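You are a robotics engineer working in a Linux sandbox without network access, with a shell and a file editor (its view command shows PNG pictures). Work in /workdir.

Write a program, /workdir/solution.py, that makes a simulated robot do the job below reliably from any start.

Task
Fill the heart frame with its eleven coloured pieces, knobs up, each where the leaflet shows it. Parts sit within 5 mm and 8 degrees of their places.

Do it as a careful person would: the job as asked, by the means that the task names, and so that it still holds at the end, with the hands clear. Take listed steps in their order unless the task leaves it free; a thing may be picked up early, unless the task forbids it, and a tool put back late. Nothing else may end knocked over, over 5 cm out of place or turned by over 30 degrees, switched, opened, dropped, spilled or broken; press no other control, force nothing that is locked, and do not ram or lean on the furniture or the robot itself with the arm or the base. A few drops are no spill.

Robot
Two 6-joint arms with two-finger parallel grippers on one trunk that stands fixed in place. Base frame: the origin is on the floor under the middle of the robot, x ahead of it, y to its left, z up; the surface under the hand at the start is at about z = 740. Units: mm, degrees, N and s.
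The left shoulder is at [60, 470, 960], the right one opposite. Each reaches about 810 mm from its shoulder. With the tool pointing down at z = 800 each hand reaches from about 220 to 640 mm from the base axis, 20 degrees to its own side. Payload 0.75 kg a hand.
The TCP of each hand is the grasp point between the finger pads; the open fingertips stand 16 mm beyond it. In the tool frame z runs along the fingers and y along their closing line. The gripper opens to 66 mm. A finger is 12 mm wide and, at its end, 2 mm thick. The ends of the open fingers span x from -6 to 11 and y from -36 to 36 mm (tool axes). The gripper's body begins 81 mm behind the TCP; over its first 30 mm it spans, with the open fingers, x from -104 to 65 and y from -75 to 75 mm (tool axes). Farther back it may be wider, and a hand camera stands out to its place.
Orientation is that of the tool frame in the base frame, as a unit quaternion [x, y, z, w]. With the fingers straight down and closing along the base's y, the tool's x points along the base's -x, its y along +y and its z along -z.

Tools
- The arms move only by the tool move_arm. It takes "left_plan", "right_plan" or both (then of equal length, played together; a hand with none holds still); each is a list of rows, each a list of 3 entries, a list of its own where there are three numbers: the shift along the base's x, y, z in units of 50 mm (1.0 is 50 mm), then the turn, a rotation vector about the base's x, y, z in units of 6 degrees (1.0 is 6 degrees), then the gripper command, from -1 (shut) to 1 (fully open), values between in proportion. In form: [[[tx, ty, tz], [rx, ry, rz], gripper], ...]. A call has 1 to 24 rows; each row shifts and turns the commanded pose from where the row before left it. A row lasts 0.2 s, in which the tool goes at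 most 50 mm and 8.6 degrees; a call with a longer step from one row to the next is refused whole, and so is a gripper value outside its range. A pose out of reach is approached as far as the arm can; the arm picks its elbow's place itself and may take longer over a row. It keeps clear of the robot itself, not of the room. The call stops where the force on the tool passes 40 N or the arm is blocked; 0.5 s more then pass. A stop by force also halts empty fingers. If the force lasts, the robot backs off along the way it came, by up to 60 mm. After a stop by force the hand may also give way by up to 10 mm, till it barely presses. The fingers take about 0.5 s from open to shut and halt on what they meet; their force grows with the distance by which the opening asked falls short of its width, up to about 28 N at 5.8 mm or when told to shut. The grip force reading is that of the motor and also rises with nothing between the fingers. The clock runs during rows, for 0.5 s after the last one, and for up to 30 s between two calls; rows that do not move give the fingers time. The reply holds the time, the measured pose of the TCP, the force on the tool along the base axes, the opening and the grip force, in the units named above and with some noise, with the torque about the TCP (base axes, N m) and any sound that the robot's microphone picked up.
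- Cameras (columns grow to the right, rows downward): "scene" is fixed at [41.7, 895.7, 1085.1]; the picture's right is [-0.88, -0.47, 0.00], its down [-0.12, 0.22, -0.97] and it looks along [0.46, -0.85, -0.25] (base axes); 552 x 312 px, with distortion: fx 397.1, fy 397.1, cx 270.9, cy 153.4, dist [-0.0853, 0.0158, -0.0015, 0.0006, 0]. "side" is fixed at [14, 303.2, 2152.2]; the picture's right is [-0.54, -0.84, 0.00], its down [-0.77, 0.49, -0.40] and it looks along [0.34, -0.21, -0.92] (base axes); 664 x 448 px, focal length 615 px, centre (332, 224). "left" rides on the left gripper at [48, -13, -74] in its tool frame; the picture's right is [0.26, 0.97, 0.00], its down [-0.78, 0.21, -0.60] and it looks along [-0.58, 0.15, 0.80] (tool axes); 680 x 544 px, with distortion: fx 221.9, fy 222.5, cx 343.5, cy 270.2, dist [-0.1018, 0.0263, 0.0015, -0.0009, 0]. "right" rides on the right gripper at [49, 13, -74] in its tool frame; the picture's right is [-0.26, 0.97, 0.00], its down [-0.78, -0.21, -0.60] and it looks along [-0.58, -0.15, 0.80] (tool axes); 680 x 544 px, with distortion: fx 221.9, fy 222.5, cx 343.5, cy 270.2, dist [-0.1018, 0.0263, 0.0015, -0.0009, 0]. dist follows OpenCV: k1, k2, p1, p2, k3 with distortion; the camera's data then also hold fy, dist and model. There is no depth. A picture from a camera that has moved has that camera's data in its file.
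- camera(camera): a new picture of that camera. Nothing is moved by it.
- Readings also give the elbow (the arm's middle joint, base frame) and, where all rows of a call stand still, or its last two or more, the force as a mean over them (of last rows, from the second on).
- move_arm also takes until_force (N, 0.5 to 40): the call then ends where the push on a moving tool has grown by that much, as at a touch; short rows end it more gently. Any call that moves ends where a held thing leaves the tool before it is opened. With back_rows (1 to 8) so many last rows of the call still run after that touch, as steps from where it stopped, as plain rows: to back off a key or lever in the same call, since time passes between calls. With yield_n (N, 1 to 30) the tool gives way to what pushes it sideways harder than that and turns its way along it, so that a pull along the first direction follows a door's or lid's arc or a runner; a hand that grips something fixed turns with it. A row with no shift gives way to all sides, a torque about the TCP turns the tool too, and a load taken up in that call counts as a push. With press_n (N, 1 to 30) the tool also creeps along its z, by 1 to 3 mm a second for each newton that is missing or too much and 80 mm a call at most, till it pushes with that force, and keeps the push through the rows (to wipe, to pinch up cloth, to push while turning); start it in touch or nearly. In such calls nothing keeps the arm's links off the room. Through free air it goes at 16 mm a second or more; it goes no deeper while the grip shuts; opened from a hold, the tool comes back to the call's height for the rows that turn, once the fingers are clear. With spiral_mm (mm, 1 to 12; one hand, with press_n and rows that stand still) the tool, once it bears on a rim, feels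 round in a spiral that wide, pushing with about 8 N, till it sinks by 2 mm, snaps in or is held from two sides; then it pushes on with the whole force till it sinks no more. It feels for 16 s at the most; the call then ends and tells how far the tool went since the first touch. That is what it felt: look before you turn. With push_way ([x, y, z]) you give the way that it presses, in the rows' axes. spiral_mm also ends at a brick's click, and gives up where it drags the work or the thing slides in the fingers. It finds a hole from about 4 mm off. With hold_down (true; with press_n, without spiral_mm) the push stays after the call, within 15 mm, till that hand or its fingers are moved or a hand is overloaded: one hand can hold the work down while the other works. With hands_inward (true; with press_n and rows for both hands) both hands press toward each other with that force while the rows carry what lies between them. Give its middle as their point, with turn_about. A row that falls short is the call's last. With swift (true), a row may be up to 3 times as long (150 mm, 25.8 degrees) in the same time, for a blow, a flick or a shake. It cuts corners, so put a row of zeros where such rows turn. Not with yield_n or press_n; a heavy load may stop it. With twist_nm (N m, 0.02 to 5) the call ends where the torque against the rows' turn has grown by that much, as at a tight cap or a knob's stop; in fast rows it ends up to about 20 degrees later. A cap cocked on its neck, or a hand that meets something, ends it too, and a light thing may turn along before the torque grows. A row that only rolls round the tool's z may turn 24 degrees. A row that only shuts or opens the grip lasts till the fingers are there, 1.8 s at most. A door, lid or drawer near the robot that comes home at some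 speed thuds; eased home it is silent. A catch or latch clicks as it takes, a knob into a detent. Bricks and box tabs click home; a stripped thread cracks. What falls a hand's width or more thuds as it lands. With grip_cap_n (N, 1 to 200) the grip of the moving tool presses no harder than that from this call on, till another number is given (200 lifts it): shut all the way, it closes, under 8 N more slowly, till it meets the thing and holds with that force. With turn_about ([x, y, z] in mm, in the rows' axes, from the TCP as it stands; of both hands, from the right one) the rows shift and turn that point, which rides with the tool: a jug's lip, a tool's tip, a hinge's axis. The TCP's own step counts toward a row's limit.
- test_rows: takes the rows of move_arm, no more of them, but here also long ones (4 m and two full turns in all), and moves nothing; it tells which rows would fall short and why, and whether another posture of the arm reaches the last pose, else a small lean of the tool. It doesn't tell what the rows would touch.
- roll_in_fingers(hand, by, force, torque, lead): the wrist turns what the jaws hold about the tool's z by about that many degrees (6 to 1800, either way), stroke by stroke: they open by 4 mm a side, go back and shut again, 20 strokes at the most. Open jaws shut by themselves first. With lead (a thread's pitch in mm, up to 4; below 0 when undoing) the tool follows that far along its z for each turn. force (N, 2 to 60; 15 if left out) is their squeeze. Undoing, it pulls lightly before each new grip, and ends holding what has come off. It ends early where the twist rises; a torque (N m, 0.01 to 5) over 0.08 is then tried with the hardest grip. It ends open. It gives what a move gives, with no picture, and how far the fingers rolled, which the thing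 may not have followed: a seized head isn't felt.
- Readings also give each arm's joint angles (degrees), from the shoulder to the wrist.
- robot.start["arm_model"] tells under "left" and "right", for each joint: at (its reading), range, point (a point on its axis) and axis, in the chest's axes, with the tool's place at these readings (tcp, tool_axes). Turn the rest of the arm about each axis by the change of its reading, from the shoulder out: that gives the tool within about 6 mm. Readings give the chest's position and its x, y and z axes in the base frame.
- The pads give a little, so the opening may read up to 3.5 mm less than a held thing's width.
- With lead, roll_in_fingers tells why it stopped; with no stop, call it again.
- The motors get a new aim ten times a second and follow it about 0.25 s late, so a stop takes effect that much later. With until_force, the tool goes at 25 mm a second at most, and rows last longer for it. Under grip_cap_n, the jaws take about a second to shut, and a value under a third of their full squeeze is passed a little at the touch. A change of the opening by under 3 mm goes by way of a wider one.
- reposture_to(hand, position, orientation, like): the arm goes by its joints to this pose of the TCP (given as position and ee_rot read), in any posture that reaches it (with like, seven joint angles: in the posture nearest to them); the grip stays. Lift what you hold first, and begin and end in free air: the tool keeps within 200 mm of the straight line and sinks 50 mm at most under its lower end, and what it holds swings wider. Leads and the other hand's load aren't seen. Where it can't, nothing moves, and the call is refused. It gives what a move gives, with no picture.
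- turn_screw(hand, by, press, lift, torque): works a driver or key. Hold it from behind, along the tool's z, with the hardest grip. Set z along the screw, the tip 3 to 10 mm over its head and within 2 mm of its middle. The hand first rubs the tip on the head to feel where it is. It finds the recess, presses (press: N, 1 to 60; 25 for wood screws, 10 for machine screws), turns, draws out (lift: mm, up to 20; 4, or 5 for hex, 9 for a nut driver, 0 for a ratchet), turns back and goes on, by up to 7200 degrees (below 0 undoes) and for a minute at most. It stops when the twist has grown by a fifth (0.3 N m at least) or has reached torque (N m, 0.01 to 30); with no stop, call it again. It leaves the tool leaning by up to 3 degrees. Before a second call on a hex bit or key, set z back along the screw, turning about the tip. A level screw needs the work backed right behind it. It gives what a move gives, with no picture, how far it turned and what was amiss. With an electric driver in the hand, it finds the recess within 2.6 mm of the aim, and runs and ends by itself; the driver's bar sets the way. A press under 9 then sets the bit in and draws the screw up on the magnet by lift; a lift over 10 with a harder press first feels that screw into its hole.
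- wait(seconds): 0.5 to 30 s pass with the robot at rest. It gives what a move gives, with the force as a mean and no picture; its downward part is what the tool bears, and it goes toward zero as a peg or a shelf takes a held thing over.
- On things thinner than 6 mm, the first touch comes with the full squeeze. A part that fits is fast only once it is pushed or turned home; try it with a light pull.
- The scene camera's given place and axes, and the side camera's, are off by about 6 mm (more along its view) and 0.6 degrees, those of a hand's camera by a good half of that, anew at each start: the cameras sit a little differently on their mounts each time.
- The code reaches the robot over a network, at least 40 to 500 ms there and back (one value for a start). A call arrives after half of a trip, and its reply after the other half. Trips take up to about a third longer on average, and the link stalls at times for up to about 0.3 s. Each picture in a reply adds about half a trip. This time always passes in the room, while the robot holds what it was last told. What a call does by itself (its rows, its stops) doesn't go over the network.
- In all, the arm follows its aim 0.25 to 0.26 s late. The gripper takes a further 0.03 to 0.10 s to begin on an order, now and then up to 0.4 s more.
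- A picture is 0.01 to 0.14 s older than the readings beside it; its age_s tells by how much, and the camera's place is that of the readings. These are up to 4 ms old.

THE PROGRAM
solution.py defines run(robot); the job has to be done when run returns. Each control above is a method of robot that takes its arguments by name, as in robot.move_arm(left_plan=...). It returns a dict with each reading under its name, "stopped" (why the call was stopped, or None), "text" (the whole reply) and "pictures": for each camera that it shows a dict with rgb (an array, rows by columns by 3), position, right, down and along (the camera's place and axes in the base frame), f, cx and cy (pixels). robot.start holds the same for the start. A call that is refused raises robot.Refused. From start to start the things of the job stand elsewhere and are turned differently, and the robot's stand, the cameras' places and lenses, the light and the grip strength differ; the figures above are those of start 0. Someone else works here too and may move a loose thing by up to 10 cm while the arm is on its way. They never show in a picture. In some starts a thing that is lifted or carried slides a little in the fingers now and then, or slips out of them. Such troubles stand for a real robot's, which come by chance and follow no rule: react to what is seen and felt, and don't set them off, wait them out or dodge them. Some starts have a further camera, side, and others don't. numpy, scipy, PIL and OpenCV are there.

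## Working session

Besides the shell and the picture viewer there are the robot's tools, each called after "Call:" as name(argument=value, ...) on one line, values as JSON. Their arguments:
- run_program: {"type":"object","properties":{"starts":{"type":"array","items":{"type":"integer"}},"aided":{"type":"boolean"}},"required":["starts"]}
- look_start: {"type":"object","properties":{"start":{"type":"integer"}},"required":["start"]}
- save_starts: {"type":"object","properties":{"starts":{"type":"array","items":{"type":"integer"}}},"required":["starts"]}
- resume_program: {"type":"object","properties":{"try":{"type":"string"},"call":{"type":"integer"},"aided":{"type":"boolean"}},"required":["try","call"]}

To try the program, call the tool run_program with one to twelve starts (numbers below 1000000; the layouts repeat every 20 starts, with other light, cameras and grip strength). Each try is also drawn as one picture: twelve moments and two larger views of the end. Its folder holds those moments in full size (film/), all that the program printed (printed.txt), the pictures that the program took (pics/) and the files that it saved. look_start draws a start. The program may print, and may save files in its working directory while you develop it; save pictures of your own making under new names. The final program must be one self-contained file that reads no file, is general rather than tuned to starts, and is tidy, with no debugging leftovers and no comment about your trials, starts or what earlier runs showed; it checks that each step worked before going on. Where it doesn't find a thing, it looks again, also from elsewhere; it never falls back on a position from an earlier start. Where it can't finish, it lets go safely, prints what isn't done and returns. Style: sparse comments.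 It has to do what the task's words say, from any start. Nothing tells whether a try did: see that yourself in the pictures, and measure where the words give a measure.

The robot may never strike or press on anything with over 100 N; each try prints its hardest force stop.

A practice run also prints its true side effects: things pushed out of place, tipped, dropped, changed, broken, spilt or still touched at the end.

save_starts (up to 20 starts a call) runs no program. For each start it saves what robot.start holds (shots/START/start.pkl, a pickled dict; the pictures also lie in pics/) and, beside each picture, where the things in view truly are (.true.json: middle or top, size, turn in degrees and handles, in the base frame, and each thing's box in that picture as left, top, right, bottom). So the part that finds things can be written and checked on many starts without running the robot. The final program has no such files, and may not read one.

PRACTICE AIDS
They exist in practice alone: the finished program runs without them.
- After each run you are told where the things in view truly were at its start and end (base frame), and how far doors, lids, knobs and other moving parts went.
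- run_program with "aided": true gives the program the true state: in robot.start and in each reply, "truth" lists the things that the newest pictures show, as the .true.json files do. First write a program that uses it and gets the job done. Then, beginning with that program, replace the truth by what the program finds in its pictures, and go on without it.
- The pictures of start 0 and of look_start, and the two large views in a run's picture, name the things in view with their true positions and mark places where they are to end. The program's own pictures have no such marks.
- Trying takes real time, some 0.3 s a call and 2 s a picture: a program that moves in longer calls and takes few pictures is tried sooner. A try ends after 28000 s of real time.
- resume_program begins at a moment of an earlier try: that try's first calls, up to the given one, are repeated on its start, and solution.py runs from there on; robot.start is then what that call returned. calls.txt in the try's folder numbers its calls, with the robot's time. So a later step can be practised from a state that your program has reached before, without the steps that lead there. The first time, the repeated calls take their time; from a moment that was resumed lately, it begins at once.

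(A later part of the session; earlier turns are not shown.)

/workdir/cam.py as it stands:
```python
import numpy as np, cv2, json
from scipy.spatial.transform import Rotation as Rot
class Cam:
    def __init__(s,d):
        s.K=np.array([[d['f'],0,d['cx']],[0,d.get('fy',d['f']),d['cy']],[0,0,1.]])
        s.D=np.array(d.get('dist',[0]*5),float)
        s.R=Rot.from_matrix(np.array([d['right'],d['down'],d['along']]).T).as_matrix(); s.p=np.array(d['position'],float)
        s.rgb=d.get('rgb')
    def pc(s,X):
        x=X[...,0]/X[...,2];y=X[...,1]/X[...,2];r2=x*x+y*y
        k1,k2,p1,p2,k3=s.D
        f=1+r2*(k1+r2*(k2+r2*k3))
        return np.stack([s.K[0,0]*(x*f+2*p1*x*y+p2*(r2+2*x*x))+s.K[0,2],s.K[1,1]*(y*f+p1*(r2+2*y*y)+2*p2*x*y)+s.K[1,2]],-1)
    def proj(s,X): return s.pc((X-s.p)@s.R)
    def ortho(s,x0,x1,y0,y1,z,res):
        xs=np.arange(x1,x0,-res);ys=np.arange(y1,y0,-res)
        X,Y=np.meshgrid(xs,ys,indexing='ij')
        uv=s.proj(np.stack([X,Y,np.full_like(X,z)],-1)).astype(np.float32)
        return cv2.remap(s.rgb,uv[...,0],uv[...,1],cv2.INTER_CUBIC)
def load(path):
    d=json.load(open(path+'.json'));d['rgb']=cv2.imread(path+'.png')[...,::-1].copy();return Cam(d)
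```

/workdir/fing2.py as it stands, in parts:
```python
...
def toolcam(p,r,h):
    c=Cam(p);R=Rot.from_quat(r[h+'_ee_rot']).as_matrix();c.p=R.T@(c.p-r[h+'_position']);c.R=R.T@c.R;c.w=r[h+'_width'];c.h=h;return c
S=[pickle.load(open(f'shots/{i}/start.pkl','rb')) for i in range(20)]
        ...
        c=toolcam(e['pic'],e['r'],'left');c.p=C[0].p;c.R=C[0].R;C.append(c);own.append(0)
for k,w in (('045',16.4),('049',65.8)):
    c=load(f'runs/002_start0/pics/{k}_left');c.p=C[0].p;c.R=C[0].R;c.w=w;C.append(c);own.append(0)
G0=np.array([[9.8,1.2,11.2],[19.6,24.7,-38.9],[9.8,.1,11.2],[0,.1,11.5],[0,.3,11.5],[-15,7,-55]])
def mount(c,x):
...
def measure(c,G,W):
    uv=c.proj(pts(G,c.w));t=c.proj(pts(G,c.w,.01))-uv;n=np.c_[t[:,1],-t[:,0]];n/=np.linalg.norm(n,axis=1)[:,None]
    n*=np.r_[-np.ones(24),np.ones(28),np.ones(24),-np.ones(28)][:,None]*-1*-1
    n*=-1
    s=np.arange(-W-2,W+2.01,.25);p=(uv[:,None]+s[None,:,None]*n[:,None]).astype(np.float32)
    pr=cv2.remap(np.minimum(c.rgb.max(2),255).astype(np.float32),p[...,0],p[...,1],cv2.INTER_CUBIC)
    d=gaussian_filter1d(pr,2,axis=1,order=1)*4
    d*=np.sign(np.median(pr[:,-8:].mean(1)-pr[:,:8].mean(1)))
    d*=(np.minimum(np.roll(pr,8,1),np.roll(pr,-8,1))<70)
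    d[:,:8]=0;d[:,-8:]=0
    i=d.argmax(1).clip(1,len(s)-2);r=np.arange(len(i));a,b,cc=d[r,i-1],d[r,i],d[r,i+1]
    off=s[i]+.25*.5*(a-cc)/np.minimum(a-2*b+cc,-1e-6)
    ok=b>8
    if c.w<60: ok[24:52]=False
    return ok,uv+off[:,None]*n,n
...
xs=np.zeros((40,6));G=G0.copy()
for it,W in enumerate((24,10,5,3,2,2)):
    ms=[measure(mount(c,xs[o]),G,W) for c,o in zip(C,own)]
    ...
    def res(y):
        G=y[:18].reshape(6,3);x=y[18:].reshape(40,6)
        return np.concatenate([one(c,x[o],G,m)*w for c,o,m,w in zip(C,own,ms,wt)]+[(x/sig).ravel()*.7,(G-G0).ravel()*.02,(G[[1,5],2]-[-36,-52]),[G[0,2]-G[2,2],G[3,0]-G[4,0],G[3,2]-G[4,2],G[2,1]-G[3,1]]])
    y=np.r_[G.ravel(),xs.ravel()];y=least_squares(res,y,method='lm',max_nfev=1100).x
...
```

```bash
cd /workdir; python3 - <<'EOF'
s=open('fing2.py').read()
s=s.replace("c.w=r[h+'_width'];c.h=h;return c","c.w=r[h+'_width'];c.h=h;c.p=np.array([48.5,-13*(1 if h=='left' else -1),-74.]);c.R=Rot.from_rotvec([-31.16,-23.94,72.41] if h=='left' else [-25.66,-33.35,100.83],degrees=True).as_matrix();return c")
s=s.replace("""    n*=np.r_[-np.ones(24),np.ones(28),np.ones(24),-np.ones(28)][:,None]*-1*-1
    n*=-1
""","""    n*=np.r_[-np.ones(24),np.ones(28),np.ones(24),-np.ones(28)][:,None]
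    n[24:28]*=np.sign(n[24:28,:1]);n[76:80]*=-np.sign(n[76:80,:1])
    n[:24]*=-np.sign(n[:24,1:]);n[52:76]*=-np.sign(n[52:76,1:]);n[28:52]*=np.sign(n[28:52,:1]);n[80:]*=-np.sign(n[80:,:1])
""").replace("    d*=np.sign(np.median(pr[:,-8:].mean(1)-pr[:,:8].mean(1)))\n","")
s=s.replace("G0=np.array([[9.8,1.2,11.2],[19.6,24.7,-38.9],[9.8,.1,11.2],[0,.1,11.5],[0,.3,11.5],[-15,7,-55]])","G0=np.array([[8.25,3.1,13.9],[18.3,24.7,-36],[9.8,.1,13.9],[-2.4,.1,13.2],[-2.4,0,13.2],[-26,6.5,-52]])").replace("(G-G0).ravel()*.02","(G-G0).ravel()*.1")
s=s.replace("(('045',16.4),('049',65.8))","(('045',16.4),('049',65.8),('053',0.2))").replace("if c.w<60: ok[24:52]=False","if c.w<30: ok[24:52]=False\n    if c.w<10: ok[76:]=False").replace("(24,10,5,3,2,2)","(24,10,3,2,2)")
open('fing2.py','w').write(s)
EOF
time python3 fing2.py | cut -c1-300
```

```text
[ 48.5 -13.  -74. ] [0. 0. 0.] [ 48.5 -13.  -74. ]
[  7.8    2.19  15.84  18.36  24.3  -36.01   9.18  -0.08  15.88  -1.71  -0.22  15.78  -1.7   -0.21  15.74 -26.15   6.52 -51.98] 0.07930271058491761
[  7.75   2.15  16.01  18.34  24.32 -36.     9.77  -0.06  16.03  -1.75  -0.23  15.65  -1.75  -0.2   15.62 -26.18   6.54 -52.  ] 0.08419046223421545
[  7.77   2.16  15.96  18.33  24.34 -36.     9.48  -0.08  15.99  -1.74  -0.22  15.68  -1.73  -0.2   15.65 -26.18   6.54 -52.  ] 0.08621124934561428
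[[  7.77   2.16  15.96]
 [ 18.33  24.34 -36.  ]
 [  9.48  -0.08  15.99]
 [ -1.74  -0.22  15.68]
 [ -1.73  -0.2   15.65]
 [-26.18   6.54 -52.  ]]
[-0.    0.04  0.02 -0.    0.68 -0.03] [0.16 0.15 0.18 2.04 1.99 3.63]
[[ 0.53  0.01 -0.27 -1.17  1.35  4.16]
 [-0.37 -0.06  0.46  0.63 -1.77 -1.83]
 [ 0.18  0.13 -0.25 -2.08 -1.64  2.34]
 [-0.23  0.17  0.02  0.66  1.47 -1.63]
 [-0.05  0.05  0.04 -0.94  3.68  2.91]
 [-0.01 -0.19  0.04 -3.18 -1.47  7.47]]
[np.int64(104), np.int64(104), np.int64(104), np.int64(104), np.int64(104), np.int64(104), np.int64(103), np.int64(104), np.int64(103), np.int64(104), np.int64(103), np.int64(104), np.int64(104), np.int64(104), np.int64(103), np.int64(104), np.int64(103), np.int64(104), np.int64(103), np.int64(103),
[0.1  0.08 0.06 0.09 0.07 0.09 0.11 0.1  0.09 0.07 0.07 0.07 0.07 0.08 0.11 0.1  0.08 0.09 0.07 0.1  0.08 0.09 0.08 0.09 0.08 0.07 0.07 0.09 0.1  0.06 0.08 0.07 0.1  0.08 0.07 0.09 0.09 0.08 0.07
 0.11 0.1  0.09 0.11 0.12 0.14 1.9 ]
[2.3  2.22 3.04] [ 48.1  -12.29 -73.09] [ 48.9   13.66 -74.96]
real	0m17.666s
user	0m17.702s
sys	0m0.446s
```

```bash
cd /workdir
python3 - <<'EOF'
import json,cv2,numpy as np,collections
np.set_printoptions(precision=2,suppress=True,linewidth=200)
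D=collections.defaultdict(list);crops=[]
for i in range(20):
  for c in('left','right'):
    im=cv2.imread(f'shots/{i}/pics/000_{c}.png')[...,::-1].astype(float)
    for t in json.load(open(f'shots/{i}/pics/000_{c}.true.json'))['things']:
        if 'box' not in t or t['name'] in('leaflet','heart frame'):continue
        l,tp,r,b=t['box']
        if min(r-l,b-tp)<18 or l<10 or tp<10:continue
        ring=im[tp-10:b+10,l-10:r+10].reshape(-1,3);ring=ring[(ring.mean(1)>70)];ring=ring[np.ptp(ring,axis=1)<.3*ring.mean(1)];tab=np.median(ring,0)
        p=im[tp:b,l:r].reshape(-1,3)/tab
        a=(2*p[:,0]-p[:,1]-p[:,2])/2;bb=(p[:,1]-p[:,2])*.866;ch=np.hypot(a,bb);lum=p.mean(1)
        n=t['name'].split()[0]
        k=lum>np.quantile(lum,.8) if n=='white' else (lum<np.quantile(lum,.4)) if n=='black' else ch>np.quantile(ch,.78)
        m=np.median(p[k],0);a=(2*m[0]-m[1]-m[2])/2;bb=(m[1]-m[2])*.866
        D[n].append([np.degrees(np.arctan2(bb,a)),np.hypot(a,bb),m.mean(),m.max(),*m])
  best=None
  for c in('side','scene'):
    for t in json.load(open(f'shots/{i}/pics/000_{c}.true.json'))['things']: pass
for n,v in D.items():
    v=np.array(v);print(n,len(v),'hue',np.quantile(v[:,0],[0,.1,.5,.9,1]),'chroma',np.quantile(v[:,1],[0,.1,.5,.9,1]),'max',np.quantile(v[:,3],[0,.1,.5,.9,1]),np.median(v[:,4:],0))
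ims=[cv2.imread(f'shots/{i}/pics/000_side.png') for i in range(9,20)]
ims.append(ims[0]*0)
cv2.imwrite('tmp/a.png',np.vstack([np.hstack(ims[3*r:3*r+3]) for r in range(4)]))
EOF
df -h /workdir | tail -1
```

```text
/dev/vda        252G  1.8G   80G   3% /
numpy/_core/fromnumeric.py:3860: RuntimeWarning: Mean of empty slice.
  return _methods._mean(a, axis=axis, dtype=dtype,
numpy/_core/_methods.py:136: RuntimeWarning: invalid value encountered in divide
  ret = um.true_divide(
Traceback (most recent call last):
  File "<stdin>", line 15, in <module>
IndexError: index -1 is out of bounds for axis 0 with size 0
```

View /workdir/tmp/a.png

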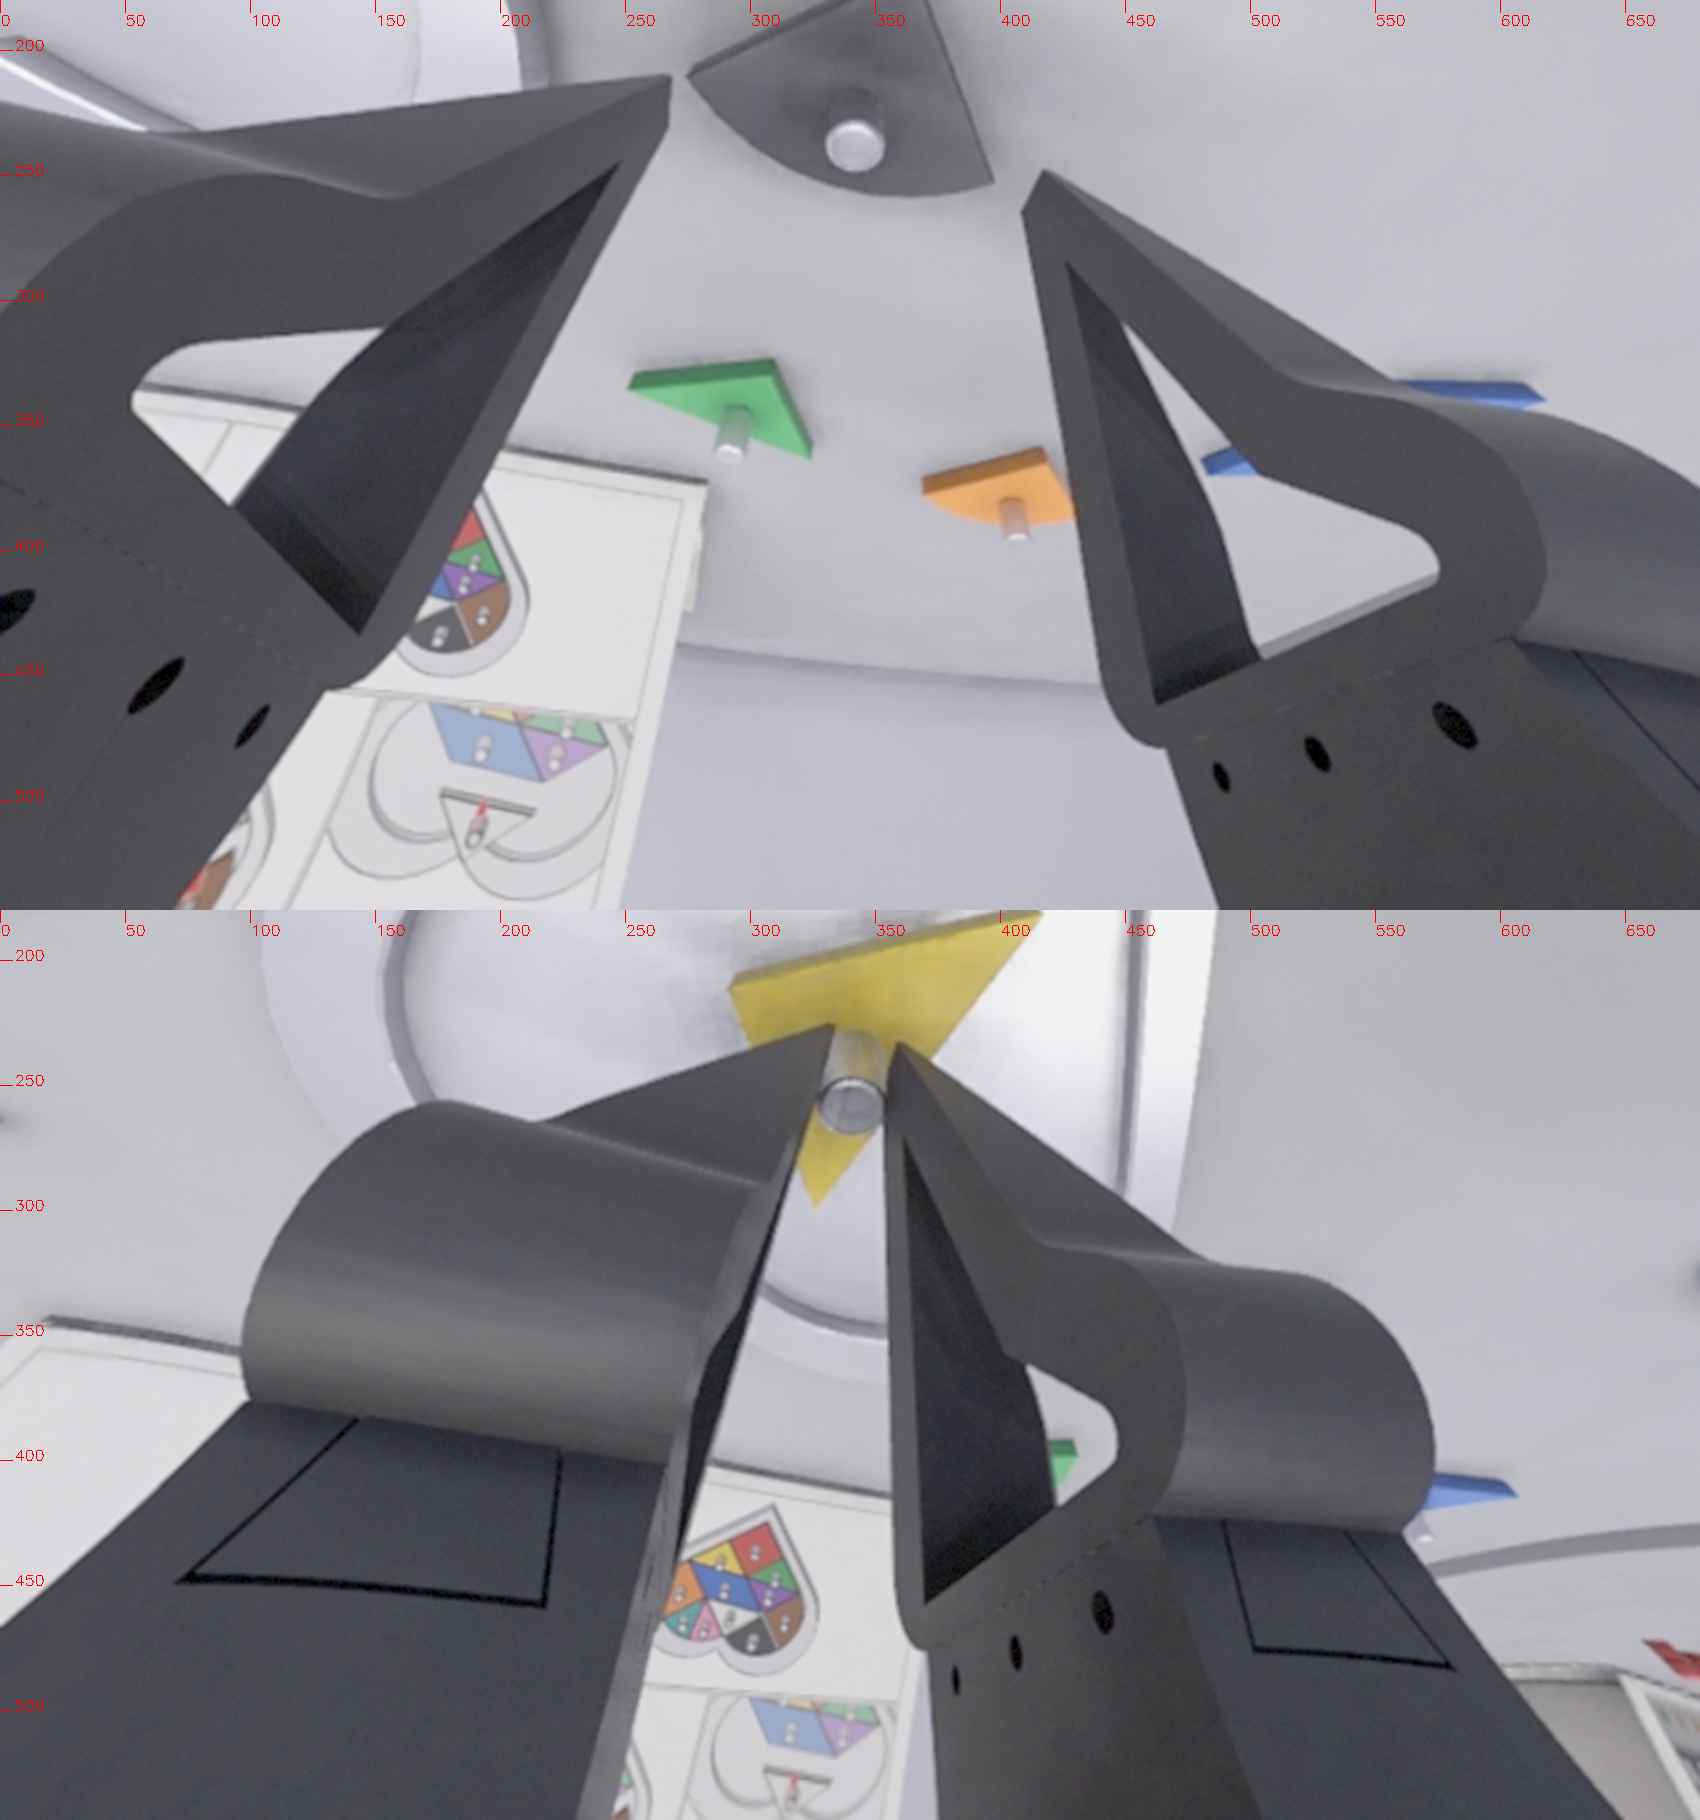

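```bash
cd /workdir && ls -la && cat kin.py mot.py cam.py
```

```text
total 76
drwxr-xr-x  7 agent agent 4096 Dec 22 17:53 .
drwxr-xr-x 22 root  root  4096 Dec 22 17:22 ..
-rw-r--r--  1 agent agent  833 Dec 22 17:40 an1.py
-rw-r--r--  1 agent agent 1309 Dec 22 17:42 an2.py
-rw-r--r--  1 agent agent 1099 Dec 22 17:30 cam.py
-rw-r--r--  1 agent agent 1985 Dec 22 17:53 fing.py
-rw-r--r--  1 agent agent 3915 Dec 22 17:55 fing2.py
-rw-r--r--  1 agent agent 4271 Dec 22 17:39 geo1.py
-rw-r--r--  1 agent agent 1157 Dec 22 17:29 kin.py
-rw-r--r--  1 agent agent 1650 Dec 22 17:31 mot.py
drwxr-xr-x  2 agent agent 4096 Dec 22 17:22 pics
drwxr-xr-x  6 agent agent 4096 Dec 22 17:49 runs
drwxr-xr-x 22 agent agent 4096 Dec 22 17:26 shots
-rw-r--r--  1 agent agent 4532 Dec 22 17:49 solution.py
drwxr-xr-x  3 agent agent 4096 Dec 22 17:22 start0
drwxr-xr-x  2 agent agent 4096 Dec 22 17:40 tmp
import numpy as np
from scipy.spatial.transform import Rotation as Rot
J=[0,1,3,4,5,6]
class Kin:
    def __init__(s,start,hand):
        m=start['arm_model'][hand]
        s.at=np.array(m['at'])[J]; s.pt=np.array(m['point'])[J]+[0,0,960.]
        s.ax=np.array(m['axis'])[J]; s.ax/=np.linalg.norm(s.ax,axis=1)[:,None]
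        s.tcp=np.array(m['tcp'])+[0,0,960.]
        s.R0=Rot.from_matrix(np.array(m['tool_axes']).T).as_matrix()
    def fk(s,q,jac=False):
        R=np.eye(3);t=np.zeros(3);A=[];P=[]
        for i in range(6):
            A.append(R@s.ax[i]);P.append(R@s.pt[i]+t)
            r=Rot.from_rotvec(s.ax[i]*np.radians(q[i]-s.at[i])).as_matrix()
            t=t+R@(s.pt[i]-r@s.pt[i]);R=R@r
        p=R@s.tcp+t;Rt=R@s.R0
        if jac:
            A=np.array(A);P=np.array(P)
            return p,Rt,np.vstack([np.cross(A,p-P).T*np.pi/180,A.T])
        return p,Rt
    def ik(s,p,R,q):
        q=np.array(q,float)
        for _ in range(20):
            pp,RR,Jm=s.fk(q,True)
            e=np.r_[p-pp,Rot.from_matrix(R@RR.T).as_rotvec(degrees=True)]
            q+=np.linalg.solve(Jm,e)
            if abs(e).max()<1e-5:break
        return q
def pose(yaw,lean=0):
    return (Rot.from_euler('z',yaw,degrees=True)*Rot.from_euler('y',180-lean,degrees=True)).as_matrix()
class Arm:
    def __init__(s,robot,hand,log):
        s.robot=robot;s.hand=hand;s.log=log;s.K=Kin(robot.start,hand);s.r=robot.start
        s.p=np.array(s.r[hand+'_position']);s.R=Rot.from_quat(s.r[hand+'_ee_rot']).as_matrix();s.g=1
    def q(s):
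        r=s.r;h=s.hand
        return s.K.ik(np.array(r[h+'_position']),Rot.from_quat(r[h+'_ee_rot']).as_matrix(),np.array(r[h+'_joint angles'])[J])
    def rec(s,tag,r):
        s.r=r;s.log.append(dict(tag=tag,hand=s.hand,cp=s.p.copy(),cR=s.R.copy(),r=dict(r)))
        if r['stopped']:print(tag,r['stopped'])
    def rep(s,p,R):
        s.p=np.array(p,float);s.R=R
        s.rec('rep',s.robot.reposture_to(hand=s.hand,position=list(map(float,p)),orientation=list(Rot.from_matrix(R).as_quat())))
    def go(s,p,R=None,g=None,tag='go',step=40,still=0,**kw):
        R=s.R if R is None else R
        if g is not None:s.g=g
        d=np.array(p,float)-s.p;rv=Rot.from_matrix(R@s.R.T).as_rotvec(degrees=True)
        n=int(max(1,np.ceil(np.linalg.norm(d)/step),np.ceil(np.linalg.norm(rv)/8.4)))
        rows=[[list(d/n/50),list(rv/n/6),s.g]]*n+[[[0,0,0],[0,0,0],s.g]]*still
        s.p=np.array(p,float);s.R=R
        for i in range(0,len(rows),24):
            r=s.robot.move_arm(**{s.hand+'_plan':rows[i:i+24]},**kw)
        s.rec(tag,r)
    def pic(s,tag='pic'):
        r=s.robot.camera(camera=s.hand)
        s.log.append(dict(tag=tag,hand=s.hand,pic=r['pictures'][s.hand],r=dict(s.r),cp=s.p.copy(),cR=s.R.copy(),truth=r.get('truth')))
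        return r['pictures'][s.hand]
import numpy as np, cv2, json
from scipy.spatial.transform import Rotation as Rot
class Cam:
    def __init__(s,d):
        s.K=np.array([[d['f'],0,d['cx']],[0,d.get('fy',d['f']),d['cy']],[0,0,1.]])
        s.D=np.array(d.get('dist',[0]*5),float)
        s.R=Rot.from_matrix(np.array([d['right'],d['down'],d['along']]).T).as_matrix(); s.p=np.array(d['position'],float)
        s.rgb=d.get('rgb')
    def pc(s,X):
        x=X[...,0]/X[...,2];y=X[...,1]/X[...,2];r2=x*x+y*y
        k1,k2,p1,p2,k3=s.D
        f=1+r2*(k1+r2*(k2+r2*k3))
        return np.stack([s.K[0,0]*(x*f+2*p1*x*y+p2*(r2+2*x*x))+s.K[0,2],s.K[1,1]*(y*f+p1*(r2+2*y*y)+2*p2*x*y)+s.K[1,2]],-1)
    def proj(s,X): return s.pc((X-s.p)@s.R)
    def ortho(s,x0,x1,y0,y1,z,res):
        xs=np.arange(x1,x0,-res);ys=np.arange(y1,y0,-res)
        X,Y=np.meshgrid(xs,ys,indexing='ij')
        uv=s.proj(np.stack([X,Y,np.full_like(X,z)],-1)).astype(np.float32)
        return cv2.remap(s.rgb,uv[...,0],uv[...,1],cv2.INTER_CUBIC)
def load(path):
    d=json.load(open(path+'.json'));d['rgb']=cv2.imread(path+'.png')[...,::-1].copy();return Cam(d)
```

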